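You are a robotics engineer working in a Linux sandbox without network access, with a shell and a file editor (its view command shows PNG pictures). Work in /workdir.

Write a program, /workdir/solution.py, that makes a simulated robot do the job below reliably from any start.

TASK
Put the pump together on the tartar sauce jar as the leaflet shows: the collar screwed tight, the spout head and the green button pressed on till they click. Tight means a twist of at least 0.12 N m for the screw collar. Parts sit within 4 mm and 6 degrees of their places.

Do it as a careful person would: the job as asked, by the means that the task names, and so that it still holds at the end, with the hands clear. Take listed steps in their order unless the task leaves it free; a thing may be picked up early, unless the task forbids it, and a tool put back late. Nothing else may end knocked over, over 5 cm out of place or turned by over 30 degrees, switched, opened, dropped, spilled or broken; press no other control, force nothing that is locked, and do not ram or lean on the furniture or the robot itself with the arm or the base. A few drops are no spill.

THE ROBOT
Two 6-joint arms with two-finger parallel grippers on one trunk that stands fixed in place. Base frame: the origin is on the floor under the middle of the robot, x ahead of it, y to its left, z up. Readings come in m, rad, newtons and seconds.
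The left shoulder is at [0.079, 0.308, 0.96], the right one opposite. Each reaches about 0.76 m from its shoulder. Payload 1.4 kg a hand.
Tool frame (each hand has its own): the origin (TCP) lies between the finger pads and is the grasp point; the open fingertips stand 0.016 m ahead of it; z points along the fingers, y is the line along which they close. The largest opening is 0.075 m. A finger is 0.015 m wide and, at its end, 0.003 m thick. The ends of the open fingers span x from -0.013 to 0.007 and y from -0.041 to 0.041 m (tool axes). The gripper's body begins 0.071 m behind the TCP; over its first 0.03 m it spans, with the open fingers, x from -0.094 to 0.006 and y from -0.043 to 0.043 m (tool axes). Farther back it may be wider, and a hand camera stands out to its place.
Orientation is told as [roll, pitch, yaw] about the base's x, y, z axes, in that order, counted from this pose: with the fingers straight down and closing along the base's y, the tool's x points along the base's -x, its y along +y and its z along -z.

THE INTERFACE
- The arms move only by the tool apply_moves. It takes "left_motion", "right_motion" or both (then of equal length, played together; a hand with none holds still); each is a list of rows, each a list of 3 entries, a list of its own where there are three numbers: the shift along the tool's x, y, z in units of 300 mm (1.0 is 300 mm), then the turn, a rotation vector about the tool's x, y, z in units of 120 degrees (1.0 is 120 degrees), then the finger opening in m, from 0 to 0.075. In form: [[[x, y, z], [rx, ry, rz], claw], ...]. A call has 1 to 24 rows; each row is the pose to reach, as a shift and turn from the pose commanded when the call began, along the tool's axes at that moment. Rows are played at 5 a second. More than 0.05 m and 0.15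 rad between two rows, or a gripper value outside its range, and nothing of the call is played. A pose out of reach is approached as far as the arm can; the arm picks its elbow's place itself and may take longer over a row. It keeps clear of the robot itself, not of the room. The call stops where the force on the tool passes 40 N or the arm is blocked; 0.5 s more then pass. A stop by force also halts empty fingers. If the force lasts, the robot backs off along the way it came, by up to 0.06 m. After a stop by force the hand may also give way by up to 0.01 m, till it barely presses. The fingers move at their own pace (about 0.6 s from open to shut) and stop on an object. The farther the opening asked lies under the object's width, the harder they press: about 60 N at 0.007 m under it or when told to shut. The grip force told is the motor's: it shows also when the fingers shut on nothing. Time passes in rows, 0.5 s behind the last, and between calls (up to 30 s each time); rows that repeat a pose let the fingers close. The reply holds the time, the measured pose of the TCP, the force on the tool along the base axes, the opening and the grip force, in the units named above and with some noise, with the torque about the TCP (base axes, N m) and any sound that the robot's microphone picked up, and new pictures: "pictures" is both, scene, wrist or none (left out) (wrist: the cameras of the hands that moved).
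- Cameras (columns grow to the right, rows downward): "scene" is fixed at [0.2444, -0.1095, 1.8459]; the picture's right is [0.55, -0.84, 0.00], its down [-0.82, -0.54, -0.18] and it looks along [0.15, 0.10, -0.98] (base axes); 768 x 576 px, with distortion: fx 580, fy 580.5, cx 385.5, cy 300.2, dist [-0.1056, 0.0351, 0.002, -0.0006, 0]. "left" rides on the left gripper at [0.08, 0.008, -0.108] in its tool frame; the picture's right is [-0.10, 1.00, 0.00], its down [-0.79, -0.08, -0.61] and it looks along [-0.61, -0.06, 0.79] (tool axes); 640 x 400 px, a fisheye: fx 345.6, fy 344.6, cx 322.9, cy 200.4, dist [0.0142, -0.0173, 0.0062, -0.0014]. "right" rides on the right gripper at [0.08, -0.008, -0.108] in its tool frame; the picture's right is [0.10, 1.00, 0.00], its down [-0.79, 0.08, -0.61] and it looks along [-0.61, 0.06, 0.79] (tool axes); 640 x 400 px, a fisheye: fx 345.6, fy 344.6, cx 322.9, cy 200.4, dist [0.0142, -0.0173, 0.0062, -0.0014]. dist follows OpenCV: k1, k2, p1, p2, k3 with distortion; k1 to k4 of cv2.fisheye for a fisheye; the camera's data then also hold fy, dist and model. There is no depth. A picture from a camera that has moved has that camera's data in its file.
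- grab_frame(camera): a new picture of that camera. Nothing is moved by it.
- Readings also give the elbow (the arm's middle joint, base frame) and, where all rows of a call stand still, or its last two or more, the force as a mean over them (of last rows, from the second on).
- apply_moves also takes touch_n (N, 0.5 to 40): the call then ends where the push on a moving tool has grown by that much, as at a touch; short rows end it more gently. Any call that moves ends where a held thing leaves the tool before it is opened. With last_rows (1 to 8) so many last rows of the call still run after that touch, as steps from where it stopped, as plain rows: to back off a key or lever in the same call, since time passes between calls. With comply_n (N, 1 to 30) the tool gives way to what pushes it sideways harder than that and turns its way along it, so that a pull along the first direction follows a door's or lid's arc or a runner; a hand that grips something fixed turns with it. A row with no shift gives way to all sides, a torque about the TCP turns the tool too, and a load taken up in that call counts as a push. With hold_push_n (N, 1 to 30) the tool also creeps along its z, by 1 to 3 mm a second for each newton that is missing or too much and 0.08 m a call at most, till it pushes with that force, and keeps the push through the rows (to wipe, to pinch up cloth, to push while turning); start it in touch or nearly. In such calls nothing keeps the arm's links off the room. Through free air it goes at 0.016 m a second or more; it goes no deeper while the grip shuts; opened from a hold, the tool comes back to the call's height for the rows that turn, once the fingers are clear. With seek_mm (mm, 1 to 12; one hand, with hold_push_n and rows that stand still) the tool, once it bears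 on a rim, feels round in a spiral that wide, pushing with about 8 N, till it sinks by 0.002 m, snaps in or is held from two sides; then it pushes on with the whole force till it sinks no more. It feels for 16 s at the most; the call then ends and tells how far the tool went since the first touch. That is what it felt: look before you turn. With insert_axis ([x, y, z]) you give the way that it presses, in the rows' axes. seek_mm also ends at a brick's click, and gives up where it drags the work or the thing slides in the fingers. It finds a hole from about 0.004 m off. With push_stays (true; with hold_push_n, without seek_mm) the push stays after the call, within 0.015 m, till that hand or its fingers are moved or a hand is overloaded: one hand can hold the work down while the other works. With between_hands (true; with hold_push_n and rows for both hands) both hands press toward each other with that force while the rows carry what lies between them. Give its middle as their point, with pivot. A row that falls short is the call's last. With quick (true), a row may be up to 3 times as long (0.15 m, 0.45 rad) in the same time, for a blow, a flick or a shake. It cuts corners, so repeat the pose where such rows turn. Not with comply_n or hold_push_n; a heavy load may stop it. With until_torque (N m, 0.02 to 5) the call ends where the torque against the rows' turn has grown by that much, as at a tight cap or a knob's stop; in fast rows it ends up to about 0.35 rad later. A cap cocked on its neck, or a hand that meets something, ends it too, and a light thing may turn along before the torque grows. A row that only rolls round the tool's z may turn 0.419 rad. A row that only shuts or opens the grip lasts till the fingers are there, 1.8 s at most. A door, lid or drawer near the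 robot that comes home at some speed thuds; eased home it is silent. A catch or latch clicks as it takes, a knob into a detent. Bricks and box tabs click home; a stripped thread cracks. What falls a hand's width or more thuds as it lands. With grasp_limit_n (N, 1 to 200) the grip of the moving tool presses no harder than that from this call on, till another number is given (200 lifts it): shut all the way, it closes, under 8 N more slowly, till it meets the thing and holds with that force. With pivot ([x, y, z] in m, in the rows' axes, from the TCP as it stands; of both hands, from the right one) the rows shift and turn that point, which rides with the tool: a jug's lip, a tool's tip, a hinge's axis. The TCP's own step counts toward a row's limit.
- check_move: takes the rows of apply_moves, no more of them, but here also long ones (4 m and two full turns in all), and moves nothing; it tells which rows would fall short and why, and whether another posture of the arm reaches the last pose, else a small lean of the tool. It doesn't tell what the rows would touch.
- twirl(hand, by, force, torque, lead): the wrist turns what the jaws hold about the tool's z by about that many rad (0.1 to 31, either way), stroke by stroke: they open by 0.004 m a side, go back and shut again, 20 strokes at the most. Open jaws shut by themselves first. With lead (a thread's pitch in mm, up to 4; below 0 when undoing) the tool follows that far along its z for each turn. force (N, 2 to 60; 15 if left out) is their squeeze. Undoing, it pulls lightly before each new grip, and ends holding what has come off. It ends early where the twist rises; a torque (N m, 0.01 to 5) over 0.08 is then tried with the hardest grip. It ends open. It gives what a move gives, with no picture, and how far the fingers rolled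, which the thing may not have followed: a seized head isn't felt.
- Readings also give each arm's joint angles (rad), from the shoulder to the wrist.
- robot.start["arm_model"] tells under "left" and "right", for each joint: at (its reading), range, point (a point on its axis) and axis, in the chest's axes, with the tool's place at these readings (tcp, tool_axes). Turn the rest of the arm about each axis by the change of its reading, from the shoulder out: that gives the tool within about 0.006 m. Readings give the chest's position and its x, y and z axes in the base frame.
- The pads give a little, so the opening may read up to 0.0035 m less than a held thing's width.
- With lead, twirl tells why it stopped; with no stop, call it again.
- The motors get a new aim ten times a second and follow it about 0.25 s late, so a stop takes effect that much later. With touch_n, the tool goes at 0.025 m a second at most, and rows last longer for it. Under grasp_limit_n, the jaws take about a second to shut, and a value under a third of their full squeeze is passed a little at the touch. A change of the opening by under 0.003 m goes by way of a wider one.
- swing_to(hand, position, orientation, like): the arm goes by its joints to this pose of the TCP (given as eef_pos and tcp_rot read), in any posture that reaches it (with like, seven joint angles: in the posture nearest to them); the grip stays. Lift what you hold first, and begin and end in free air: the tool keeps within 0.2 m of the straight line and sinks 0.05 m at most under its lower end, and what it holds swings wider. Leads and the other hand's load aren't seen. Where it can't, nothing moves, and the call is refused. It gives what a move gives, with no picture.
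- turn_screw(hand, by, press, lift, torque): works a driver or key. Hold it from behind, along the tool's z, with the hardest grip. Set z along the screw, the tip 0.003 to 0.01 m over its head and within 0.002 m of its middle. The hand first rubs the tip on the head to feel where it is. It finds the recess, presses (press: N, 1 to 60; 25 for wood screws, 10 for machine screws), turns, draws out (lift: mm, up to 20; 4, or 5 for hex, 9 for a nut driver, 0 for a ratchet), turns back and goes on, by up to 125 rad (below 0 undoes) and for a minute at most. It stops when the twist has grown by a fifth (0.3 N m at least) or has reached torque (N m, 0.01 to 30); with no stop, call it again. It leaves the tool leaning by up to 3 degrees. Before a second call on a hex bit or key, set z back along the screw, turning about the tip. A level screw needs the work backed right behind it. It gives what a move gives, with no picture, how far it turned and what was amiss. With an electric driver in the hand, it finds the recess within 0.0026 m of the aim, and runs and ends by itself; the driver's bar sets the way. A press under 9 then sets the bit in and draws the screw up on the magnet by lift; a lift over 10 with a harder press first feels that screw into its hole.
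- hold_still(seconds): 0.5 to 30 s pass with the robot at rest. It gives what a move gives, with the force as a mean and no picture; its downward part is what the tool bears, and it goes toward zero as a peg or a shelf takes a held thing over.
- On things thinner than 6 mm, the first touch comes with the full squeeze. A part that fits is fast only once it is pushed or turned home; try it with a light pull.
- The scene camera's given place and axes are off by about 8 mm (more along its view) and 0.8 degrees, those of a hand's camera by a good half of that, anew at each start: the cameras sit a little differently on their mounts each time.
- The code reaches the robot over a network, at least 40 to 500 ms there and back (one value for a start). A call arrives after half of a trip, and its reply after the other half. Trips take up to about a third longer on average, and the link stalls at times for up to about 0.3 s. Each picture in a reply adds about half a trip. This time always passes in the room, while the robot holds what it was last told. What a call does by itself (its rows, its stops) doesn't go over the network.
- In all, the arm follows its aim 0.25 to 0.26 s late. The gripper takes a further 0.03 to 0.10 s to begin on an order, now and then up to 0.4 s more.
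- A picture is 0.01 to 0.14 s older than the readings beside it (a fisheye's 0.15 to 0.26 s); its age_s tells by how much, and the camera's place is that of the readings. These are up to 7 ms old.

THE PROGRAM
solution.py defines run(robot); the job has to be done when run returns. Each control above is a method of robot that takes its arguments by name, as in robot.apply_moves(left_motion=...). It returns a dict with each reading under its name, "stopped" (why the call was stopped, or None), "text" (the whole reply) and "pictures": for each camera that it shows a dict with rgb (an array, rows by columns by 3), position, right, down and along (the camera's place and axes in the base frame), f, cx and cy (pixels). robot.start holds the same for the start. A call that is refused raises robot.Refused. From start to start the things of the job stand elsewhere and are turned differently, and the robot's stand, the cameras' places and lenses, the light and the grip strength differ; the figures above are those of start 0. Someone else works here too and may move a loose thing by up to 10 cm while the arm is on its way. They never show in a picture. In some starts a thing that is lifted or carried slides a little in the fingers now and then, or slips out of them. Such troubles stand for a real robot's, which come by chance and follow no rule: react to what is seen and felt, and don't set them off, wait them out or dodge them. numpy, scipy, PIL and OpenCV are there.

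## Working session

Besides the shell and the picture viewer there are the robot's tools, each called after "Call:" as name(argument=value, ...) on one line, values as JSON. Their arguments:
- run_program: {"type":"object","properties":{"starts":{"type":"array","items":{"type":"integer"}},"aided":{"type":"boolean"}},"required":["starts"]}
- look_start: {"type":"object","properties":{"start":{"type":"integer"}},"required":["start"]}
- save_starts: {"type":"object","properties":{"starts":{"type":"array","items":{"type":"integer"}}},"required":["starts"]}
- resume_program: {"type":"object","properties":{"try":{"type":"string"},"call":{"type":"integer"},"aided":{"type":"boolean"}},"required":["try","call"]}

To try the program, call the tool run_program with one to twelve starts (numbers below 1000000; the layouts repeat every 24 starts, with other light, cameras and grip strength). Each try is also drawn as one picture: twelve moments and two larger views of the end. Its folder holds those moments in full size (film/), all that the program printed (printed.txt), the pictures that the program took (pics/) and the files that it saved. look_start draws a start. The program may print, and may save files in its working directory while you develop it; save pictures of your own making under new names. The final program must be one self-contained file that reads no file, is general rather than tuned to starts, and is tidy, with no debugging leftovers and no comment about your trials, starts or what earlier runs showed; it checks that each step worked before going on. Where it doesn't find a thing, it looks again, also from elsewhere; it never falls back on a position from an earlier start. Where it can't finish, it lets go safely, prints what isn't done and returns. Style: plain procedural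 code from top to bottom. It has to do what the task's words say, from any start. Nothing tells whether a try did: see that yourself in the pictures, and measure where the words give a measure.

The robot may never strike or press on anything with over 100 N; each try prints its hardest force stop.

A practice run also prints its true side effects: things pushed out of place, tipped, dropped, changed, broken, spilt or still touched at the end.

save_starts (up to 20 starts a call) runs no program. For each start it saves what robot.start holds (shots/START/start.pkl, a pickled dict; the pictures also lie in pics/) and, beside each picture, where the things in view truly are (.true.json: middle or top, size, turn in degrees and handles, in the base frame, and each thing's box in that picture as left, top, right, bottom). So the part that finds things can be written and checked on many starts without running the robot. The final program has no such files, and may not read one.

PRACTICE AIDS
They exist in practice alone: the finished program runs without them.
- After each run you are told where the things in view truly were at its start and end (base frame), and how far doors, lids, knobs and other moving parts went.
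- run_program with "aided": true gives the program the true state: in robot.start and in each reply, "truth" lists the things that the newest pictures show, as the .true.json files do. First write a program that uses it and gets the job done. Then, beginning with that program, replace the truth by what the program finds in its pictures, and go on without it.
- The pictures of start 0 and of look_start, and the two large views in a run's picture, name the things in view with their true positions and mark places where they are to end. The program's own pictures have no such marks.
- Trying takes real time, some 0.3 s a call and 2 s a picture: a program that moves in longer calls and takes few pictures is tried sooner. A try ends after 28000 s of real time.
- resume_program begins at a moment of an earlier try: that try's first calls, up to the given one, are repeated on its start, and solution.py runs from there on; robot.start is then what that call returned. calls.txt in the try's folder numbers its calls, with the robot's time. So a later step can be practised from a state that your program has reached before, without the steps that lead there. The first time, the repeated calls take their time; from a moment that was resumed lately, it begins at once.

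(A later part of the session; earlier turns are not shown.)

```bash
cd /workdir && cat src/10_base* src/20_arm* src/25_shapes* src/30_cam*
```

```text
"""Puts the sauce pump together on the jar, as the leaflet shows.

The arms first calibrate themselves on the grain of the table and find the parts. The jar is
drawn to where both arms work well, and each part is then gripped, lined up under both hand
cameras, set in and checked. Lengths are in m, angles in rad, poses are (position, axes).
"""
import re

import cv2
import numpy as np
from scipy.ndimage import map_coordinates
from scipy.spatial import ConvexHull, cKDTree
from scipy.spatial.transform import Rotation

TABLE = 0.74
UP = np.array([0.0, 0.0, 1.0])
FINGERS_DOWN = np.diag([-1.0, 1.0, -1.0])
WIDE = 0.075
CUBE = np.array([[x, y, z] for x in (-1, 1) for y in (-1, 1) for z in (-1, 1)])


class Setback(Exception):
    """A step that didn't go as meant; it may be tried again after a new look."""


# ---------------------------------------------------------------- geometry

def turn(vector):
    """Rotation matrices of rotation vectors."""
    vector = np.asarray(vector, float)
    return Rotation.from_rotvec(vector.reshape(-1, 3)).as_matrix().reshape(vector.shape[:-1] + (3, 3))


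def turn_vector(matrix):
    """Rotation vectors of rotation matrices."""
    return Rotation.from_matrix(matrix.reshape(-1, 3, 3)).as_rotvec().reshape(matrix.shape[:-1])


def apply(matrix, vector):
    return np.einsum("...ij,...j->...i", matrix, vector)


def back(matrix):
    return np.swapaxes(matrix, -1, -2)


def norm(vector):
    return np.linalg.norm(vector, axis=-1)


def unit(vector):
    return vector / (norm(vector)[..., None] + 1e-12)


def wrap(angle, period=2 * np.pi):
    return (angle + period / 2) % period - period / 2


def heading(yaw):
    return np.stack([np.cos(yaw), np.sin(yaw), 0 * yaw], -1)


def tool_axes(yaw, tilt):
    """Fingers down, then leaned forward by tilt toward the heading yaw."""
    return turn(np.multiply.outer(yaw, UP)) @ turn(np.multiply.outer(tilt, [0, -1, 0])) @ FINGERS_DOWN


def pose_error(goal, pose):
    return np.concatenate([goal[0] - pose[0], turn_vector(goal[1] @ back(pose[1]))], -1)


def compose(outer, inner):
    return outer[0] + apply(outer[1], inner[0]), outer[1] @ inner[1]


def invert(pose):
    return -apply(back(pose[1]), pose[0]), back(pose[1])


def raised(pose, height):
    return pose[0] + np.multiply.outer(height, UP), pose[1]


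def spot(pose, height):
    """The point at that height on a thing's own axis."""
    return pose[0] + pose[1][..., 2] * height


def yaw_of(axes):
    return np.arctan2(axes[..., 1, 0], axes[..., 0, 0])


def lean_of(axes):
    return np.arccos(np.clip(axes[..., 2, 2], -1, 1))


def nudge(pose, change):
    return pose[0] + change[..., :3], turn(change[..., 3:]) @ pose[1]


# ---------------------------------------------------------------- the arms

JOINTS = [0, 1, 3, 4, 5, 6]
# What parts the true tool from the one that is read: the tool's seat (shift, turn), the joints'
# zeros, their sag under the arm's weight, their play, and the shift of the arm's foot.
ERROR_GUESS = np.array([0] * 12 + [0, -.01, -.02, -.04, -.04, 0] + [.0035, .0006, 0, .0006, .002, .002] + [0] * 3)
ERROR_SPREAD = np.array([.006] * 3 + [.04] * 3 + [.012, .02, .025, .03, .025, .01]
                        + [1e-5, .006, .015, .03, .03, 1e-5] + [.0005] * 6 + [.0015] * 3)
# How far each joint trails its command when it has turned down and up.
FRICTION_LAG = np.array([[-.006, -.018, -.015, -.016, -.011, -.011], [.006, .023, .012, .013, .011, .011]])
# The least step that friction lets each joint make, how far off it may come to rest, and its stiffness in N m a rad.
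JOINT_JUMP = np.array([.002, .007, .015, .007, .003, .006])
JOINT_SCATTER = np.array([.003, .003, .005, .0035, .0015, .004])
JOINT_STIFFNESS = np.array([80, 80, 80, 13, 10, 10])
JOINT_CHOICES = (np.arange(64)[:, None] >> np.arange(6)) & 1
SAME = np.zeros(3), np.eye(3)


def new_arm(start, name):
    model, chest = start["arm_model"][name], np.array(start["chest position"])
    side = 1 if name == "left" else -1
    camera_axes = np.array([[-.0976 * side, .9952, 0], [-.787, -.0772 * side, -.6121], [-.6092, -.0597 * side, .7908]])
    arm = dict(name=name, side=side, zero=np.array(model["at"])[JOINTS], range=np.array(model["range"])[JOINTS],
               points=np.array(model["point"])[JOINTS] + chest, axes=unit(np.array(model["axis"])[JOINTS]),
               tool=(np.array(model["tcp"]) + chest, turn(turn_vector(np.array(model["tool_axes"]).T))),
               camera=(np.array([.08, .0085 * side, -.1083]), turn(turn_vector(camera_axes.T))),
               errors=ERROR_GUESS.copy(), fix=SAME, lag=FRICTION_LAG.copy(), opening=WIDE, held=None, astray=True)
    arm["q"] = arm["aim"] = arm["zero"].copy()
    arm["play"] = np.zeros(6)
    return arm


def chain(arm, q):
    """The tool's pose as it is read at joint angles q, its Jacobian, and a point on each joint's axis."""
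    q = np.asarray(q, float)
    turns = turn(arm["axes"] * (q - arm["zero"])[..., None])
    pose = np.zeros(q.shape[:-1] + (3,)), np.broadcast_to(np.eye(3), q.shape[:-1] + (3, 3))
    axes, points = [], []
    for j, (axis, point) in enumerate(zip(arm["axes"], arm["points"])):
        axes.append(pose[1] @ axis)
        points.append(pose[0] + pose[1] @ point)
        pose = compose(pose, (point - turns[..., j, :, :] @ point, turns[..., j, :, :]))
    pose, axes, points = compose(pose, arm["tool"]), np.stack(axes, -2), np.stack(points, -2)
    return pose, back(np.concatenate([np.cross(axes, pose[0][..., None, :] - points), axes], -1)), points


def weight_arms(arm, q):
    """Each joint's lever on the weight of the hand."""
    pose, jacobian, _ = chain(arm, q)
    lever = pose[1] @ [-.044, 0, -.12]
    return jacobian[..., 2, :] + jacobian[..., 3, :] * lever[..., 1:2] - jacobian[..., 4, :] * lever[..., 0:1]


def bend(arm, q, play=0.0):
    """How far the joints truly are from their readings."""
    errors = arm["errors"]
    return errors[6:12] + errors[12:18] * weight_arms(arm, q) - errors[18:24] * play


def tool_seat(arm):
    """The true tool in the axes of the one that is read, with the fix that the last look found for this posture."""
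    return compose((arm["errors"][:3], turn(arm["errors"][3:6])), arm["fix"])


def true_pose(arm, q, play=0.0):
    position, axes = compose(chain(arm, q + bend(arm, q, play))[0], tool_seat(arm))
    return position + arm["errors"][24:], axes


def tool_pose(arm):
    return true_pose(arm, arm["q"], arm["play"])


def angles_for(arm, goal, q, margin=0.0):
    """Joint angles near q at which the tool is read to be at goal, and whether it gets there."""
    shape, weights = q.shape, np.array([1, 1, 1, .2, .2, .2])
    position, axes, q = goal[0].reshape(-1, 3), np.broadcast_to(goal[1], shape[:-1] + (3, 3)).reshape(-1, 3, 3), q.reshape(-1, 6).copy()
    busy, miss = np.arange(len(q)), np.full(len(q), np.inf)
    for _ in range(25):
        pose, jacobian, _ = chain(arm, q[busy])
        error, jacobian = pose_error((position[busy], axes[busy]), pose) * weights, jacobian * weights[:, None]
        step = np.linalg.solve(back(jacobian) @ jacobian + 5e-5 * np.eye(6), apply(back(jacobian), error)[..., None])[..., 0]
        step *= .35 / np.maximum(np.abs(step).max(-1, keepdims=True), .35)
        q[busy] = np.clip(q[busy] + step, arm["range"][:, 0] + margin, arm["range"][:, 1] - margin)
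        gaining = norm(error) < .97 * miss[busy]
        miss[busy] = norm(error)
        busy = busy[gaining & (miss[busy] > 2e-5)]
        if not len(busy):
            break
    return q.reshape(shape), (miss < 5e-4).reshape(shape[:-1])


def solve(arm, goal, q=None):
    """Joint angles that bring the tool truly to goal, near q if that is given, and whether they do."""
    if q is None:
        away = goal[0] - arm["points"][0]
        q = np.zeros(away.shape[:-1] + (6,)) + [0, .4, 1.7, .6, 1.57, 0]
        q[..., 0] = -arm["side"] * np.arctan2(away[..., 1], away[..., 0])
        q[..., 5] = np.clip(wrap(q[..., 0] + arm["side"] * np.arctan2(-goal[1][..., 0, 1], goal[1][..., 1, 1])), -1.9, 1.9)
    read = compose((goal[0] - arm["errors"][24:], goal[1]), invert(tool_seat(arm)))
    bent, reached = angles_for(arm, read, np.broadcast_to(q, read[0].shape[:-1] + (6,)), .09)
    q = np.clip(bent - bend(arm, bent - arm["errors"][6:12]), arm["range"][:, 0] + .04, arm["range"][:, 1] - .04)
    return q, reached & (q[..., 2] > .3)


def take_readings(world, reply):
    world["reply"] = reply
    world["clicks"] += "click" in "".join(re.findall("heard:.*", reply["text"]))
    heard(reply)  #DBG
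    for name, arm in world["arms"].items():
        axes = Rotation.from_euler("xyz", reply[name + "_tcp_rot"]).as_matrix() @ FINGERS_DOWN
        told = np.array(reply[name + "_joint angles"])[JOINTS]
        arm["q"] = angles_for(arm, (np.array(reply[name + "_eef_pos"]), axes), told)[0]
        arm["play"] = np.tanh((arm["aim"] - arm["q"]) / .005)
        arm["gap"] = reply[name + "_gripper_width"]
        arm["force"] = np.array(reply[name + "_force"])
        if arm["held"]:
            arm["held"]["pose"] = compose(tool_pose(arm), arm["held"]["grasp"])
        world.setdefault("log", []).append((name, reply["t"], arm["q"], arm["aim"], arm["force"], np.array(reply[name + "_ft_torque"]), arm["gap"]))  #DBG


def swing(world, arm, q):
    """Goes to q by an absolute command, after which the commanded pose is known again."""
    position, axes = chain(arm, q)[0]
    reply = world["robot"].swing_to(hand=arm["name"], position=position.tolist(),
                                    orientation=Rotation.from_matrix(axes @ FINGERS_DOWN).as_euler("xyz").tolist(),
                                    like=np.insert(q, 2, 0).tolist())
    arm.update(aim=q, astray=False)
    take_readings(world, reply)


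def short_rows(arm, aims):
    """The commanded joint angles, with rows put in where a step would be too long for one."""
    rows, last = [], arm["aim"]
    for aim in aims:
        error = pose_error(chain(arm, aim)[0], chain(arm, last)[0])
        rows += list(np.linspace(last, aim, int(max(norm(error[:3]) / .046, norm(error[3:]) / .14)) + 2)[1:])
        last = aim
    return np.array(rows)


def command(world, aims, **options):
    """Plays rows of commanded joint angles, given by the arm's name. Returns the last reply."""
    aims = {name: short_rows(world["arms"][name], rows) for name, rows in aims.items()}
    count = max(len(rows) for rows in aims.values())
    for first in range(0, count, 24):
        request, played = {key: value for key, value in options.items() if key != "pictures" or first + 24 >= count}, {}
        for name, rows in aims.items():
            arm = world["arms"][name]
            rows = rows[np.minimum(np.arange(first, min(first + 24, count)), len(rows) - 1)]
            shift, axes = compose(invert(chain(arm, arm["aim"])[0]), chain(arm, rows)[0])
            request[name + "_motion"] = [[s, t, arm["opening"]] for s, t in zip((shift / .3).tolist(), (turn_vector(axes) / np.radians(120)).tolist())]
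            played[name] = np.vstack([arm["aim"], rows])
        reply = world["robot"].apply_moves(**request)
        short = re.search(r"(\w+) hand out of reach.*?\(row (\d+): .*?short by ([\d.]+) m", reply["text"])
        for name, rows in played.items():
            last, share = rows[:int(short[2]) + 1][-2:] if short else rows[-2:], 0
            if short and short[1] == name:
                share = min(float(short[3]) / (norm(np.diff(chain(world["arms"][name], last)[0][0], axis=0))[0] + 1e-6), 1)
            world["arms"][name]["aim"] = share * last[0] + (1 - share) * last[1]
        take_readings(world, reply)
        if short:
            note("SHORT", short[0])  #DBG
            world["elbow room"] += .015
            raise Setback(f"the {short[1]} arm had to keep clear of the robot")
        if reply["stopped"]:
            note("STOPPED", reply["stopped"])  #DBG
            for name in aims:
                world["arms"][name].update(aim=world["arms"][name]["q"], astray=True)
            break
    return reply


def lead(arm, path):
    """Commands that lead each joint along the path by as much as it trails."""
    aims, last, ahead = [], arm["q"], arm["aim"] - arm["q"]
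    for q in path:
        moves = np.abs(q - last) > .0015
        ahead = np.where(moves, np.where(q > last, arm["lag"][1], arm["lag"][0]), ahead)
        last = np.where(moves, q, last)
        aims.append(last + ahead)
    return aims


def follow(world, paths, free=True, **options):
    """Takes the named arms along paths of joint angles; in free air it learns how far they trail."""
    before = {name: world["arms"][name]["aim"] for name in paths}
    reply = command(world, {name: lead(world["arms"][name], path) for name, path in paths.items()}, **options)
    for name in paths if free and not reply["stopped"] else []:
        arm = world["arms"][name]
        trail = arm["aim"] - arm["q"]
        for lag, usual in zip(arm["lag"], FRICTION_LAG):
            seen = (np.abs(arm["aim"] - before[name]) > .001) & (trail * usual > 0)
            lag += seen * .5 * (np.clip(trail / usual, .3, 2.2) * usual - lag)
    return reply


def joint_line(arm, start, end, pace=1.0):
    """Rows from start to end, straight in the joints, that begin and end gently."""
    poses = chain(arm, np.linspace(start, end, 9))[0]
    steps = pose_error((poses[0][1:], poses[1][1:]), (poses[0][:-1], poses[1][:-1]))
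    count = int(8 * max(norm(steps[:, :3]).max() / .036, norm(steps[:, 3:]).max() / .11) / pace) + 1
    speed = np.minimum(np.minimum(np.arange(count + 1) + .5, np.arange(count + 1)[::-1] + .5), 1)
    return list(start + (np.cumsum(speed) / speed.sum())[:, None] * (end - start))


def tool_line(arm, goal, step=.012):
    """Rows that take the tool straight from where it is to goal."""
    start = tool_pose(arm)
    error = pose_error(goal, start)
    count = int(max(norm(error[:3]), norm(error[3:]) / 4) / step) + 1
    return list(solve(arm, nudge(start, np.linspace(0, 1, count + 1)[1:, None] * error), arm["q"])[0])


def point_jacobian(arm, point):
    """How a point that rides with the tool, given in the base frame, follows the joints."""
    jacobian = chain(arm, arm["q"])[1]
    jacobian[:3] += np.cross(jacobian[3:].T, point - tool_pose(arm)[0]).T
    return jacobian


def misfit(error, within):
    """An error of pose as a share of its limits: sideways, in height, in lean and in yaw."""
    return max(np.array([norm(error[:2]), abs(error[2]), norm(error[3:5]), abs(error[5])]) / within)


def settle(world, arm, goal, point, within, tries=8):
    """Nudges the joints till a point that rides with the tool is where it is at goal, within the limits of misfit.

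    A joint can't make less than its jump, so each nudge uses only the joints that promise the best result.
    """
    weights, marker = 1 / np.repeat(within, (2, 1, 2, 1)), (point, np.eye(3))
    for count in range(tries):
        now = compose(tool_pose(arm), marker)
        error, jacobian = pose_error(compose(goal, marker), now), point_jacobian(arm, now[0]) * weights[:, None]
< truncated lines 336-499 >
...view["cy"]], -1)


def sight_lines(view, pixels):
    """Directions of pixels in the base frame."""
    matrix = np.array([[view["f"], 0, view["cx"]], [0, view["fy"], view["cy"]], [0, 0, 1]])
    undo = cv2.fisheye.undistortPoints if view["model"] == "fisheye" else cv2.undistortPoints
    flat = undo(np.asarray(pixels, float).reshape(-1, 1, 2), matrix, np.array(view["dist"], float)).reshape(-1, 2)
    return unit(np.c_[flat, np.ones(len(flat))]) @ view["pose"][1].T


def on_level(view, pixels, height):
    lines = sight_lines(view, pixels)
    return view["pose"][0] + lines * ((height - view["pose"][0][2]) / np.minimum(lines[:, 2], -1e-3))[:, None]


def sample(image, pixels):
    """The image's values at pixels, and zero outside of it."""
    flat = np.asarray(pixels, np.float32).reshape(-1, 2)
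    padded = np.pad(flat, ((0, 200 - len(flat) % 200), (0, 0))).reshape(-1, 200, 2)
    values = cv2.remap(image, padded, None, cv2.INTER_LINEAR)
    return values.reshape((-1,) + image.shape[2:])[:len(flat)].reshape(np.shape(pixels)[:-1] + image.shape[2:])


def paint_block(mask, view, corners):
    """Fills in where a convex block shows in the picture."""
    shares = np.linspace(0, 1, 5)[:, None, None, None]
    pixels = project(view, (corners[:, None] * shares + corners[None] * (1 - shares)).reshape(-1, 3))
    cv2.fillConvexPoly(mask, cv2.convexHull(np.round(np.clip(pixels, -3000, 3000)).astype(np.int32)), 1)


def fit_fingers(arm, views):
    """Finds where the camera truly sits on the hand from the outline of the open fingers."""
    image = np.log(np.median([view["rgb"].mean(-1) for view in views], axis=0) + 15)
    points, along = [], []
    for side in (-1, 1):
        outline = (FINGER_OUTLINE + [0, views[0]["gap"] / 2, 0]) * [1, side, 1]
        for first, second, count in zip(outline, outline[1:], (10, 4, 2, 8, 8)):
            points += list(np.linspace(first, second, count + 2)[1:-1])
            along += [(second - first) * side] * count
    points, along, spread = np.array(points), np.array(along), np.array([.004] * 3 + [.005] * 3)
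    change = np.zeros(6)
    for reach in (30, 20, 12, 6, 3, 2, 2):
        pose = nudge(arm["camera"], change)
        pixels = project(views[0], points, pose)
        normals = unit(project(views[0], points + along * .01, pose) - pixels)[:, ::-1] * [1, -1]
        offsets = np.arange(-reach - 1, reach + 1.01, .25)
        across = pixels[:, None] + offsets[:, None] * normals[:, None]
        values = map_coordinates(image, [across[..., 1], across[..., 0]], order=1, mode="nearest")
        rise, offsets = values[:, 6:] - values[:, :-6], offsets[3:-3]
        peak = np.maximum(rise - rise.max(1, keepdims=True) / 2, 0) * (np.abs(offsets - offsets[rise.argmax(1), None]) < 2)
        found = (peak * offsets).sum(1) / (peak.sum(1) + 1e-9)
        slopes = np.array([((project(views[0], points, nudge(pose, 1e-4 * e)) - pixels) * normals).sum(1) for e in np.eye(6)]).T / 1e-4
        step = np.zeros(6)
        for _ in range(6):
            weights = (rise.max(1) > .2) / (.1 + (found - slopes @ step) ** 2 / max(reach / 2, 1))
            step = np.linalg.solve(slopes.T * weights @ slopes + np.diag(spread ** -2), slopes.T * weights @ found - change / spread ** 2)
        change += step
    note("fingers", arm["name"], change * 1e3, "px", np.median(np.abs(found)))  #DBG
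    arm["camera"] = nudge(arm["camera"], change)


def new_view(world, name, picture):
    view = dict(picture, name=name)
    if name == "scene":
        axes = np.array([picture["right"], picture["down"], picture["along"]]).T
        view["pose"] = view["given"] = np.array(picture["position"]), turn(turn_vector(axes))
    else:
        arm = world["arms"][name]
        view.update(q=arm["q"], play=arm["play"], gap=arm["gap"])
    view["arms"] = {key: (arm["q"], arm["gap"]) for key, arm in world["arms"].items()}
    view["aim"] = world["arms"].get(name, {}).get("aim")  #DBG
    view["t"] = world["reply"]["t"]  #DBG
    return view


def expected_pose(world, view):
    if view["name"] == "scene":
        return view["given"]
    arm = world["arms"][view["name"]]
    return compose(true_pose(arm, view["q"], view["play"]), arm["camera"])


def mask_robot(world, view):
    """Notes what the robot itself hides in the view: its hands as solids, and as masks the pixels that are "clear"
    of its other parts and "free" of all of it."""
    masks = np.zeros((2,) + view["rgb"].shape[:2], np.uint8)
    view["solids"] = []
    for name, (q, gap) in view["arms"].items():
        arm = world["arms"][name]
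        if name == view["name"]:
            pose, blocks = compose(view["pose"], invert(arm["camera"])), []
        else:
            pose = true_pose(arm, q)
            stalk = np.vstack([CUBE * .008 + [-.01, 0, -.13], CUBE * .016 + arm["camera"][0] + [.008, 0, -.008]])
            joints = [*chain(arm, q)[2][1:4], pose[0] + pose[1] @ [-.044, 0, -.2]]
            blocks = [pose[0] + stalk @ pose[1].T] + [np.vstack([first + CUBE * .045, second + CUBE * .045]) for first, second in zip(joints, joints[1:])]
        solids = hand_solids(pose, gap)[:-1 if name == view["name"] else None]
        view["solids"] += solids
        for mask, parts in zip(masks, (blocks, [position + part["corners"] @ axes.T for part, (position, axes) in solids])):
            for corners in parts:
                if name == view["name"] or (((corners - view["pose"][0]) @ view["pose"][1])[:, 2] > .01).all():
                    paint_block(mask, view, corners)
    view["clear"], view["free"] = (1 - cv2.dilate(mask, np.ones((5, 5), np.uint8)) for mask in (masks[0], masks.max(0)))


def find_grain(view):
    """Marks in the wood's grain, taken from the picture as if seen from straight above."""
    view["marks"], view["looks"], sight = np.zeros((0, 3)), np.zeros((0, 128), np.float32), 2.6 * (view["pose"][0][2] - TABLE)
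    xs, ys = (np.arange(max(low, eye - sight), min(high, eye + sight), GRAIN_STEP) for (low, high), eye in zip(WORKTOP, view["pose"][0]))
    if min(len(xs), len(ys)) < 30:
        return
    grid = np.stack(np.broadcast_arrays(xs[:, None], ys[None], TABLE), -1).astype(np.float32)
    pixels = project(view, grid, tuple(part.astype(np.float32) for part in view["pose"])).astype(np.float32)
    blur = GRAIN_STEP * view["f"] / (view["pose"][0][2] - TABLE) / 4
    colours = cv2.remap(cv2.GaussianBlur(view["rgb"].astype(np.float32), (0, 0), blur), pixels, None, cv2.INTER_LINEAR)
    wood = (colours[..., 0] - colours[..., 2] > .15 * colours[..., 0]) & (colours[..., 0] > 50) & (colours[..., 0] < 254)
    wood &= cv2.remap(view["free"], pixels, None, cv2.INTER_NEAREST) > 0
    wood &= norm(grid[..., :2] - view["pose"][0][:2]) < sight
    wood = cv2.erode(wood.astype(np.uint8), np.ones((7, 7), np.uint8))
    left, top, width, height = cv2.boundingRect(wood)
    if min(width, height) < 30:
        return
    wood, grey = wood[top:top + height, left:left + width], np.log(colours[top:top + height, left:left + width].sum(-1) + 10)
    mean = cv2.blur(grey * wood, (31, 31)) / (cv2.blur(wood.astype(np.float32), (31, 31)) + 1e-6)
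    grain = np.clip(128 + (grey - mean) * wood * 1500, 0, 255).astype(np.uint8)
    sift = cv2.SIFT_create(1200, contrastThreshold=0.02, enable_precise_upscale=True)
    marks = {mark.pt: mark for mark in sift.detect(grain, cv2.erode(wood, np.ones((7, 7), np.uint8)))}
    for mark in marks.values():
        mark.angle = 0
    if len(marks) > 10:
        marks, looks = sift.compute(grain, list(marks.values()))
        places = np.array([[xs[top] + m.pt[1] * GRAIN_STEP, ys[left] + m.pt[0] * GRAIN_STEP, TABLE] for m in marks])
        view["marks"], view["looks"] = unit(places - view["pose"][0]) @ view["pose"][1], unit(looks).astype(np.float32)


def ground(view, which=slice(None)):
    """Where the view's marks lie on the table, how that follows the camera's pose, and how surely."""
    position, axes = view["pose"]
    lines = view["marks"][which] @ axes.T
    reach = lines * ((TABLE - position[2]) / lines[:, 2])[:, None]
    flatten = (np.eye(3) - lines[:, :, None] / lines[:, 2, None, None] * UP)[:, :2]
    slopes = np.concatenate([flatten, flatten @ back(np.cross(np.eye(3), reach[:, None]))], -1)
    return (position + reach)[:, :2], slopes, np.maximum(norm(reach) / view["f"] / np.sqrt(-lines[:, 2]), GRAIN_STEP) * .7


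def match_grain(view, places, looks, reach):
    """Indices of the view's marks and of the given ones that are the same spots of the table."""
    own, none = ground(view)[0], np.zeros(0, int)
    if min(len(own), len(places)) < 12:
        return none, none
    near = (np.abs(own[:, :1] - places[:, 0]) < reach) & (np.abs(own[:, 1:] - places[:, 1]) < reach)
    alike = np.where(near, view["looks"] @ looks.T, 0)
    best = alike.argmax(1)
    first = np.flatnonzero((alike.max(1) > .86) & (alike.argmax(0)[best] == np.arange(len(own))))
    if len(first) < 12:
        return none, none
    fits = cv2.findHomography(own[first] * 1000, places[best[first]] * 1000, cv2.RANSAC, 1.5)[1]
    if fits is None or fits.sum() < max(12, .15 * len(first)):
        return none, none
    first = first[fits[:, 0] > 0]
    return first, best[first]


def error_slopes(arm, view):
    """How the camera's pose follows each of the arm's errors."""
    (position, axes), jacobian, _ = chain(arm, view["q"])
    seat = np.kron(np.eye(2), axes)
    slopes = np.hstack([seat, jacobian, jacobian * weight_arms(arm, view["q"]), -jacobian * view["play"], np.eye(6)[:, :3]])
    slopes[:3] += np.cross(slopes[3:].T, axes @ arm["camera"][0]).T
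    return slopes


def register(world, views, reach):
    """Places the views by the table's grain, and refines the errors of the arms with them."""
    for view in views:
        view["pose"] = expected_pose(world, view)
        mask_robot(world, view)
        find_grain(view)
    ties = []
    for i, view in enumerate(views):
        ties.append((i, None, *match_grain(view, world["marks"], world["looks"], reach * (4 if view["name"] == "scene" else 1))))
        if not len(world["marks"]):
            ties += [(i, k, *match_grain(view, ground(views[k])[0], views[k]["looks"], reach)) for k in range(i)]
    ties = [tie for tie in ties if len(tie[2])]
    arms, size, first = list(world["arms"].values()), len(ERROR_GUESS), 6 * len(views)
    known = np.concatenate([arm["errors"] for arm in arms])
    for slack in (20, 10, 5, 2, 1, 1, 1)[0 if reach > .02 else 2:]:
        matrix, pull = np.zeros((first + 2 * size,) * 2), np.zeros(first + 2 * size)

        def add(columns, slopes, misses, weights):
            matrix[np.ix_(columns, columns)] += slopes.T * weights @ slopes
            pull[columns] += slopes.T * weights @ misses

        for i, k, own, other in ties:
            places, slopes, spread = ground(views[i], own)
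            columns = np.arange(6) + 6 * i
            if k is None:
                misses = world["marks"][other] - places
            else:
                other_places, other_slopes, other_spread = ground(views[k], other)
                misses, spread = other_places - places, np.hypot(spread, other_spread)
                slopes, columns = np.concatenate([slopes, -other_slopes], -1), np.r_[columns, np.arange(6) + 6 * k]
            weights = min(1, 60 / len(own)) / (spread ** 2 + (norm(misses) / slack) ** 2)
            add(columns, slopes.reshape(-1, len(columns)), misses.ravel(), np.repeat(weights, 2))
        for i, view in enumerate(views):
            misses, columns = pose_error(expected_pose(world, view), view["pose"]), np.arange(6) + 6 * i
            if view["name"] == "scene":
                add(columns, np.eye(6), misses, np.array([.012] * 3 + [.012] * 3) ** -2)
                continue
            index = list(world["arms"]).index(view["name"])
            add(np.r_[columns, first + index * size + np.arange(size)], np.hstack([np.eye(6), -error_slopes(arms[index], view)]),
                misses, np.array([.0005] * 3 + [.002] * 3) ** -2)
        matrix[first:, first:] += world["sureness"]
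        pull[first:] += world["sureness"] @ (known - np.concatenate([arm["errors"] for arm in arms]))
        step = np.linalg.solve(matrix, pull)
        for i, view in enumerate(views):
            view["pose"] = nudge(view["pose"], step[6 * i:6 * i + 6])
        for index, arm in enumerate(arms):
            arm["errors"] = arm["errors"] + step[first + index * size:first + (index + 1) * size]
    world["sureness"] = np.linalg.inv(np.linalg.inv(matrix)[first:, first:])
    for i, view in enumerate(views):
        view["ties"] = sum(len(tie[2]) for tie in ties if i in tie[:2])
        mask_robot(world, view)
    if not len(world["marks"]) and ties:
        places = np.vstack([(ground(views[i], own)[0] + ground(views[k], other)[0]) / 2 for i, k, own, other in ties])
        looks = np.vstack([views[i]["looks"][own] + views[k]["looks"][other] for i, k, own, other in ties])
        kept = np.unique(np.round(places / .003), axis=0, return_index=True)[1]
        world["marks"], world["looks"] = places[kept], unit(looks[kept]).astype(np.float32)


# Poses for the first look round, for the left arm: the TCP, yaw, tilt, sideways lean, opening.
LOOKOUTS = [(.30, .42, 1.00, .10, .05, .00, WIDE), (.45, .44, .97, -.15, .10, .20, 0), (.50, .40, .945, -.50, .60, .00, 0),
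            (.27, .33, .95, .35, -.30, -.10, 0), (.36, .40, .96, -.70, .15, -.20, WIDE), (.52, .30, .96, .10, .25, .00, WIDE),
            (.31, .15, .95, -.60, -.12, .15, 0), (.40, -.04, .945, -.50, .50, .00, 0), (.45, .15, .97, -1.0, .10, -.15, 0),
            (.54, .15, .99, -.45, .45, .10, 0)]


def look_round(world):
    """Takes both cameras over the table and calibrates the arms by what they see."""
    views, count = [], len(LOOKOUTS)
    for step in range(count):
        paths = {}
        for name, arm in world["arms"].items():
            x, y, z, yaw, tilt, lean, arm["opening"] = LOOKOUTS[step if arm["side"] > 0 else count - 1 - step]
            axes = turn([lean * arm["side"], 0, 0]) @ tool_axes(yaw * arm["side"], tilt)
            q = solve(arm, (np.array([x, y * arm["side"], z]), axes))[0]
            paths[name] = joint_line(arm, arm["q"], q) + [q] * 2
        pictures = follow(world, paths, pictures="wrist")["pictures"]
        views += [new_view(world, name, pictures[name]) for name in paths]
    for name, arm in world["arms"].items():
        fit_fingers(arm, [view for view in views if view["name"] == name and view["gap"] > WIDE - .001])
    register(world, views, .08)
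    return views


def new_world(robot):
    world = dict(robot=robot, things=[], arms={name: new_arm(robot.start, name) for name in ("left", "right")},
                 sureness=np.diag(np.tile(ERROR_SPREAD, 2) ** -2), marks=np.zeros((0, 2)), looks=np.zeros((0, 128), np.float32))
    world.update({"elbow room": .028, "clicks": 0})
    take_readings(world, robot.start)
    return world
```

```bash
cd /workdir && sed -n 225,250p src/20_arm.py; cat src/25_shapes.py; sed -n 1,22p src/30_cam.py; cat src/35_fit.py
```

```text
def settle(world, arm, goal, point, within, tries=8):
    """Nudges the joints till a point that rides with the tool is where it is at goal, within the limits of misfit.

    A joint can't make less than its jump, so each nudge uses only the joints that promise the best result.
    """
    weights, marker = 1 / np.repeat(within, (2, 1, 2, 1)), (point, np.eye(3))
    for count in range(tries):
        now = compose(tool_pose(arm), marker)
        error, jacobian = pose_error(compose(goal, marker), now), point_jacobian(arm, now[0]) * weights[:, None]
        choices = jacobian * JOINT_CHOICES[:, None]
        steps = np.linalg.solve(back(choices) @ choices + 100 * np.eye(6), (error * weights @ choices)[..., None])[..., 0]
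        steps = np.sign(steps) * np.clip(np.abs(steps), JOINT_JUMP, .1) * JOINT_CHOICES
        costs = norm(error * weights - steps @ jacobian.T) ** 2 + JOINT_CHOICES @ (JOINT_SCATTER * norm(jacobian.T)) ** 2 + 100 * norm(steps) ** 2
        if misfit(error, within) < 1 or costs.argmin() == 0:
            break
        before = arm["q"]  #DBG
        if follow(world, {arm["name"]: [arm["q"] + steps[costs.argmin()]] * 2})["stopped"]:
            raise Setback(f"the {arm['name']} hand met something")
        note("    nudge", error * 1e3, "ask", steps[costs.argmin()] * 1e3, "got", (arm["q"] - before) * 1e3)  #DBG
    note("  settled", count, pose_error(compose(goal, marker), compose(tool_pose(arm), marker)) * 1e3)  #DBG


# ---------------------------------------------------------------- shapes

def solid(low, high, radius, bore=0, half=(0, 0), at=(0, 0, 0), lean=0.0, ball=False):
    """A prism along z, sizes in mm: a rectangle of the half sizes with a rim of the radius round it.

    It is kept as the planes that bound it, and as points and directions along its edges.
    """
    low, high, radius, bore, half = low / 1000, high / 1000, radius / 1000, bore / 1000, np.array([*half, 0]) / 1000
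    pose = np.array(at) / 1000, turn([0, lean, 0])
    normals = np.vstack([heading(np.arange(16) * np.pi / 8), UP, -UP])
    bounds = np.r_[np.abs(normals[:16]) @ half + radius, high, -low]
    if ball:
        normals[:16] = unit(normals[:16] + UP * np.tile([.5, -.5], 8)[:, None])
        bounds = radius * (.88 + normals[:, 2])
    rings = [] if ball else [(low, radius, half), (high, radius, half)] + ([(high, bore, half)] if bore else [])
    points, along = [np.zeros((0, 3))], [np.zeros((0, 3))]
    for height, size, core in rings:
        outward = heading((np.arange(181) + .5) * np.pi / 90)
        ring = np.sign(outward) * core + outward * size + UP * height
        length = np.r_[0, np.cumsum(norm(np.diff(ring, axis=0)))]
        count = int(np.clip(length[-1] / .005, 12, 48))
        marks = (np.arange(count) + .5) * length[-1] / count
        here, ahead = (np.stack([np.interp(marks + step, length, ring[:, k]) for k in range(3)], 1) for step in (-2e-4, 2e-4))
        points.append((here + ahead) / 2)
        along.append(unit(ahead - here))
    normals = normals @ pose[1].T
    return dict(low=low, high=high, radius=radius, half=half, pose=pose, ball=ball, planes=np.c_[normals, bounds + normals @ pose[0]],
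                middle=pose[0] + pose[1] @ UP * (low + high) / 2, size=np.hypot(norm(half) + radius, (high - low) / 2),
                points=pose[0] + np.vstack(points) @ pose[1].T, along=np.vstack(along) @ pose[1].T)


def block(corners):
    """A convex solid through its corners."""
    planes = np.unique(np.round(ConvexHull(corners).equations, 6), axis=0) * [1, 1, 1, -1]
    return dict(planes=np.resize(planes, (18, 4)), middle=corners.mean(0), size=norm(corners - corners.mean(0)).max(), corners=corners)


SHAPES = {
    "jar": [solid(0, 8, 5, half=(58, 58)), solid(8, 124, 5.5, bore=3, half=(46.3, 46.3))],
    "lid": [solid(7, 10, .5, half=(55, 55)), solid(10, 34.3, 21, bore=16.5), solid(0, 7, 1, half=(46.5, 46.5))],
    "barrel": [solid(5, 120, 15.5), solid(120, 123, 21), solid(123, 134, 15.7, bore=12.7)],
    "ball": [solid(0, 14, 7, ball=True)],
    "spring": [solid(.8, 69.6, 10.8)],
    "plunger": [solid(0, 19.6, 11.2), solid(19.6, 104.3, 5.7)],
    "collar": [solid(.5, 30.5, 26.4, bore=6.6)],
    "ring": [solid(.6, 10.6, 13, bore=6.5)],
    "spout": [solid(0, 29.5, 14.8), solid(29.5, 38.5, 4.8), solid(15, 79, 5.5, at=(0, 0, 22), lean=-1.6), solid(1, 15.5, 5.5, at=(-82.5, 0, 0))],
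    "button": [solid(1, 12, 18.7)],
    "pump board": [solid(0, 8, 12, half=(123, 98)), solid(8, 30, 20.5, bore=16.5, at=(-75, 65, 0)), solid(8, 30, 6, at=(-75, -5, 0)), solid(8, 18, 6, at=(-75, -68, 0))],
    "spout board": [solid(0, 8, 12, half=(123, 98)), solid(8, 18, 15.5, at=(80, 65, 0)), solid(8, 19, 5.3, at=(-5, -55, 0))],
    "leaflet": [solid(0, 330, 1, half=(60, 200), at=(55, 0, -27), lean=.46)],
}
# A finger's outline in the tool's axes, with y counted outward from its pad.
FINGER_OUTLINE = np.array([[-32.7, .9, -15], [-6.5, 0, 15.3], [5.2, 0, 16], [6.2, 2.4, 16], [6, 7.4, -11], [6.2, 20, -42]]) / 1000
FINGER_BLOCKS = [[block(np.array([[x, y * side, z] for z, rear, thick in levels for x in (rear, 6.3) for y in (0, thick)]) / 1000)
                  for levels in ([(16, -7, 2.5), (-11, -30, 7.5)], [(-11, -30, 7.5), (-45, -58, 22)], [(-45, -58, 22), (-70, -94, 25)])]
                 for side in (-1, 1)]
HAND_BLOCKS = [block(np.array([[x, y, z] for x in xs for y in (-width, width) for z in zs]) / 1000)
               for xs, width, zs in (((-94, 7), 46, (-66, -100)), ((-80, -8), 36, (-100, -200)))]


def finger_shift(gap, side):
    return np.array([0, side * gap / 2, 0])


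def hand_solids(pose, gap):
    """The hand's blocks, each with its pose."""
    fingers = [(part, (pose[0] + pose[1] @ finger_shift(gap, side), pose[1])) for side, parts in zip((-1, 1), FINGER_BLOCKS) for part in parts]
    return fingers + [(part, pose) for part in HAND_BLOCKS]


def middle_of(thing):
    return thing["pose"][0] + thing["pose"][1] @ SHAPES[thing["kind"]][0]["middle"]


def thing_solids(things):
    return [(part, thing["pose"]) for thing in things for part in SHAPES[thing["kind"]]]


def placed(solids):
    """The planes, middles and sizes of solids in the base frame."""
    planes, middles = np.zeros((len(solids), 18, 4), np.float32), np.zeros((len(solids), 3))
    for k, (part, (position, axes)) in enumerate(solids):
        normals = part["planes"][:, :3] @ axes.T
        planes[k], middles[k] = np.c_[normals, part["planes"][:, 3] + normals @ position], position + axes @ part["middle"]
    return planes, middles, np.array([part["size"] for part, _ in solids])


def hidden(eye, points, blockers, shrink=.0008):
    """Which points can't be seen from the eye for the placed solids."""
    planes, middles, sizes = blockers
    rays = (points - eye).astype(np.float32)
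    ahead = np.clip((middles - eye) @ rays.T / (rays * rays).sum(1), 0, 1)
    solids, lines = np.nonzero(norm(eye + ahead[..., None] * rays - middles[:, None]) < sizes[:, None])
    room = (planes[..., 3] - shrink - planes[..., :3] @ eye.astype(np.float32))[solids]
    pace = apply(planes[solids, :, :3], rays[lines]) + 1e-12
    enter, leave = np.where(pace < 0, room / pace, 0).max(1), np.where(pace > 0, room / pace, 1).min(1)
    return np.bincount(lines, enter < np.minimum(leave, 1), len(points)) > 0


def edges(thing, eye):
    """Points along a thing's edges and its outline as seen from the eye, and their directions."""
    position, axes = thing["pose"]
    points, along = [], []
    for part in SHAPES[thing["kind"]]:
        origin, turned = part["pose"]
        seen_from = ((eye - position) @ axes - origin) @ turned
        if part["ball"]:
            # A mirror ball shows the table in its lower part; what stands out is the line where the table's image ends.
            spokes = unit(unit(seen_from - part["middle"]) + unit(heading(np.arange(21) * np.pi / 10) - UP * .1) @ axes)
            points.append(part["middle"] + unit(spokes[1:] + spokes[:-1]) * part["radius"])
            along.append(unit(spokes[1:] - spokes[:-1]))
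            continue
        points.append(part["points"])
        along.append(part["along"])
        heights = np.linspace(part["low"], part["high"], 2 * min(int((part["high"] - part["low"]) / .004), 14) + 1)[1::2]
        for side in (-1, 1):
            corner = np.zeros(3)
            for _ in range(2):
                x, y, _ = seen_from - corner
                outward = heading(np.arctan2(y, x) + side * np.arccos(part["radius"] / max(np.hypot(x, y), part["radius"])))
                corner = np.sign(outward) * part["half"]
            points.append(origin + (corner + outward * part["radius"] + heights[:, None] * UP) @ turned.T)
            along.append(np.tile(turned[:, 2], (len(heights), 1)))
    return position + np.vstack(points) @ axes.T, np.vstack(along) @ axes.T


# ---------------------------------------------------------------- cameras and calibration

GRAIN_STEP = 0.0012
WORKTOP = np.array([[.26, .95], [-.66, .66]])


def project(view, points, pose=None):
    """Pixels of points in the base frame, or in the frame that the camera's pose is given in."""
    position, axes = pose or view["pose"]
    local, k = (points - position) @ axes, view["dist"]
    if view["model"] == "fisheye":
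        radius = np.hypot(local[..., 0], local[..., 1]) + 1e-12
        angle = np.arctan2(radius, local[..., 2])
        square = np.minimum(angle * angle, 2.2)
        scale = angle * (1 + square * (k[0] + square * (k[1] + square * (k[2] + square * k[3])))) / radius
        x, y = local[..., 0] * scale, local[..., 1] * scale
    else:
        depth = np.maximum(local[..., 2], 1e-3)
        a, b = local[..., 0] / depth, local[..., 1] / depth
        square = np.minimum(a * a + b * b, 2)
        scale = 1 + square * (k[0] + square * (k[1] + square * k[4]))
        x = a * scale + 2 * k[2] * a * b + k[3] * (square + 2 * a * a)
# ---------------------------------------------------------------- fitting shapes to pictures

def freedom(*spreads, axes=np.eye(3), about=np.zeros(3)):
    """Shifts along and turns about the axes, the turns round a point that far from the thing's origin."""
    columns = np.kron(np.eye(2), axes) * spreads
    columns[:3] += np.cross(about, columns[3:].T).T
    return columns


def in_sight(view, points, blockers):
    """The pixels of points, and which of them show in the picture."""
    pixels, size = project(view, points), view["rgb"].shape[1::-1]
    inside = (pixels > 3).all(1) & (pixels < np.subtract(size, 4)).all(1) & ((points - view["pose"][0]) @ view["pose"][1][:, 2] > 0)
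    inside[inside] = sample(view["clear"], pixels[inside]) > 0
    inside[inside] = ~hidden(view["pose"][0], points[inside], blockers)
    return pixels, inside


def coil_picture(view, thing):
    """The picture with the gaps between a spring's coils filled in."""
    pitch = .007 * view["f"] / norm(thing["pose"][0] - view["pose"][0])
    key = "coils", int(pitch / 2) * 2 + 3
    if key not in view:
        grey = cv2.GaussianBlur(np.log(view["rgb"].astype(np.float32) + 20), (0, 0), .6)
        disc = cv2.getStructuringElement(cv2.MORPH_ELLIPSE, (5, 5))
        wires = np.maximum(cv2.morphologyEx(grey, cv2.MORPH_BLACKHAT, disc), cv2.morphologyEx(grey, cv2.MORPH_TOPHAT, disc)).max(-1)
        disc = cv2.getStructuringElement(cv2.MORPH_ELLIPSE, (key[1], key[1]))
        filled = cv2.GaussianBlur(cv2.dilate(cv2.morphologyEx(np.clip(wires, .05, .25), cv2.MORPH_CLOSE, disc), np.ones((3, 3))), (0, 0), 1)
        view[key] = np.dstack([(filled * 800).astype(np.uint8)] * 3)
    return view[key]


def trace(view, thing, others, reach):
    """Looks for edges across those of a thing, as far as reach. Gives the places and the strengths of the best
    few at each point, in pixels, and how the thing's edges and the camera move them."""
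    eye = view["pose"][0]
    points, along = edges(thing, eye)
    pixels, shown = in_sight(view, points, placed(thing_solids([thing] + others) + view["solids"]))
    points, along, pixels = points[shown], along[shown], pixels[shown]
    moves = (project(view, points + np.eye(3)[:, None] * 1e-4) - pixels) / 1e-4
    tangents = unit(np.einsum("kij,ik->ij", moves, along))
    normals = tangents[:, ::-1] * [1, -1]
    scale = view["f"] / norm(thing["pose"][0] + thing["pose"][1] @ SHAPES[thing["kind"]][0]["middle"] - eye)
    count = int(2 * min(reach * scale + 4, 40))
    offsets = np.arange(-count, count + 1) / 2
    across = pixels[:, None, None] + offsets[:, None, None] * normals[:, None, None] + np.array([-1.5, 0, 1.5])[:, None] * tangents[:, None, None]
    image = coil_picture(view, thing) if thing["kind"] == "spring" else view["rgb"]
    values = np.log(sample(image, np.clip(across, 0, np.subtract(image.shape[1::-1], 1))).astype(np.float32) + 20)
    level = values.mean(2)
    rise = np.maximum(norm(level[:, 4:] - level[:, :-4]) - .4 * norm(values[:, 2:-2, 2] - values[:, 2:-2, 0]), 0)
    before, here, after = rise[:, :-2], rise[:, 1:-1], rise[:, 2:]
    peaks = np.where((here > before) & (here >= after), here, 0)
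    best = np.argsort(-peaks / (1 + (offsets[3:-3] / count) ** 2), 1)[:, :2 + count // 7]
    before, here, after, peaks = (np.take_along_axis(a, best, 1) for a in (before, here, after, peaks))
    places = offsets[3:-3][best] + np.clip(.25 * (after - before) / np.maximum(2 * here - before - after, 1e-6), -.25, .25)
    shifts = np.einsum("kij,ij->ik", moves, normals)
    return dict(places=places, strengths=peaks ** 2 / (peaks ** 2 + .02), scale=np.full(len(points), scale), span=np.full(len(points), count - 2.0),
                sharpness=np.full(len(points), 1.8 if thing["kind"] == "spring" else .9),
                slopes=np.hstack([shifts, np.cross(points - thing["pose"][0], shifts)]),
                camera_slopes=-np.hstack([shifts, np.cross(points - eye, shifts)]), pixels=pixels)


def agreement(found, shifts, blur):
    """How well each found edge agrees with the thing's edges, shifted by so many pixels."""
    width = np.hypot(found["scale"] * blur, found["sharpness"])[:, None]
    return found["strengths"] * np.exp(-.5 * ((found["places"] - shifts[..., None]) / width) ** 2), width[:, 0]


def fit(things, freedoms, views, others, search=0.0, slack=None):
    """Moves the things till their edges lie on those in the views.

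    Each thing's freedom has for its columns the shifts and turns that it may well have; slack has the same for each view.
    With search it first tries places as far off as that. Each thing's "score" then tells how well it fits, from 0 to 1.
    """
    bodies, freedoms = things + (views if slack else []), freedoms + (slack or [])
    ends = np.cumsum([0] + [freedom.shape[1] for freedom in freedoms])
    moved, picker = np.zeros(ends[-1]), np.random.default_rng(0)
    for reach, blurs in ([(search, (.002, .0015))] if search else []) + [(.003, (.001, .0007, .0004)), (.001, (.0004, .0002, 0))]:
        traces = []
        for i, thing in enumerate(things):
            for k, view in enumerate(views):
                found = trace(view, thing, others + things[:i] + things[i + 1:], reach)
                found["rows"], found["owner"] = np.zeros((len(found["scale"]), ends[-1])), np.full(len(found["scale"]), i)
                found["rows"][:, ends[i]:ends[i + 1]] = found["slopes"] @ freedoms[i]
                if slack:
                    j = len(things) + k
                    found["rows"][:, ends[j]:ends[j + 1]] = found["camera_slopes"] @ freedoms[j]
                for key in ("places", "strengths"):
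                    found[key] = np.pad(found[key], ((0, 0), (0, 13 - found[key].shape[1])))
                traces.append(found)
        found = {key: np.concatenate([part[key] for part in traces]) for key in traces[0]}
        used = max(np.count_nonzero(found["strengths"].any(0)), 1)
        found.update(places=found["places"][:, :used], strengths=found["strengths"][:, :used])
        step, rows = np.zeros(ends[-1]), found["rows"]
        for i in [i for i in [*range(len(things), len(bodies)), *range(len(things))] if reach == search and freedoms[i].any()]:
            own = np.flatnonzero(rows[:, ends[i]:ends[i + 1]].any(1))
            own = {key: value[own[::len(own) // 250 + 1]] for key, value in found.items()}
            for width, blur in ((1.0, search / 5), (.4, search / 8), (.15, search / 12)):
                tries = np.tile(step, (300, 1))
                tries[1:, ends[i]:ends[i + 1]] += picker.normal(size=(299, ends[i + 1] - ends[i])) * width
                step = tries[np.argmax(agreement(own, tries @ own["rows"].T, blur)[0].max(-1).sum(-1) - .5 * (tries ** 2).sum(1))]
        for blur in np.repeat(blurs, 3):
            shares, width = agreement(found, rows @ step, blur)
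            shares = shares ** 2 / (shares.sum(1, keepdims=True) + .1)
            weights = shares.sum(1) / width ** 2
            matrix = rows.T * weights @ rows + np.eye(ends[-1])
            step = np.linalg.solve(matrix, rows.T @ ((shares * found["places"]).sum(1) / width ** 2) - moved)
        moved += step
        for i, body in enumerate(bodies):
            body["pose"] = nudge(body["pose"], freedoms[i] @ step[ends[i]:ends[i + 1]])
    hits = agreement(found, rows @ step, .0002)[0].max(1) - np.minimum(found["strengths"].sum(1) / found["span"], .5)
    doubt = np.linalg.inv(matrix)
    for i, thing in enumerate(things):
        own, block = found["owner"] == i, slice(ends[i], ends[i + 1])
        thing.update(score=hits[own].sum() / (own.sum() + 10), seen=own.sum(), doubt=freedoms[i] @ doubt[block, block] @ freedoms[i].T)
```

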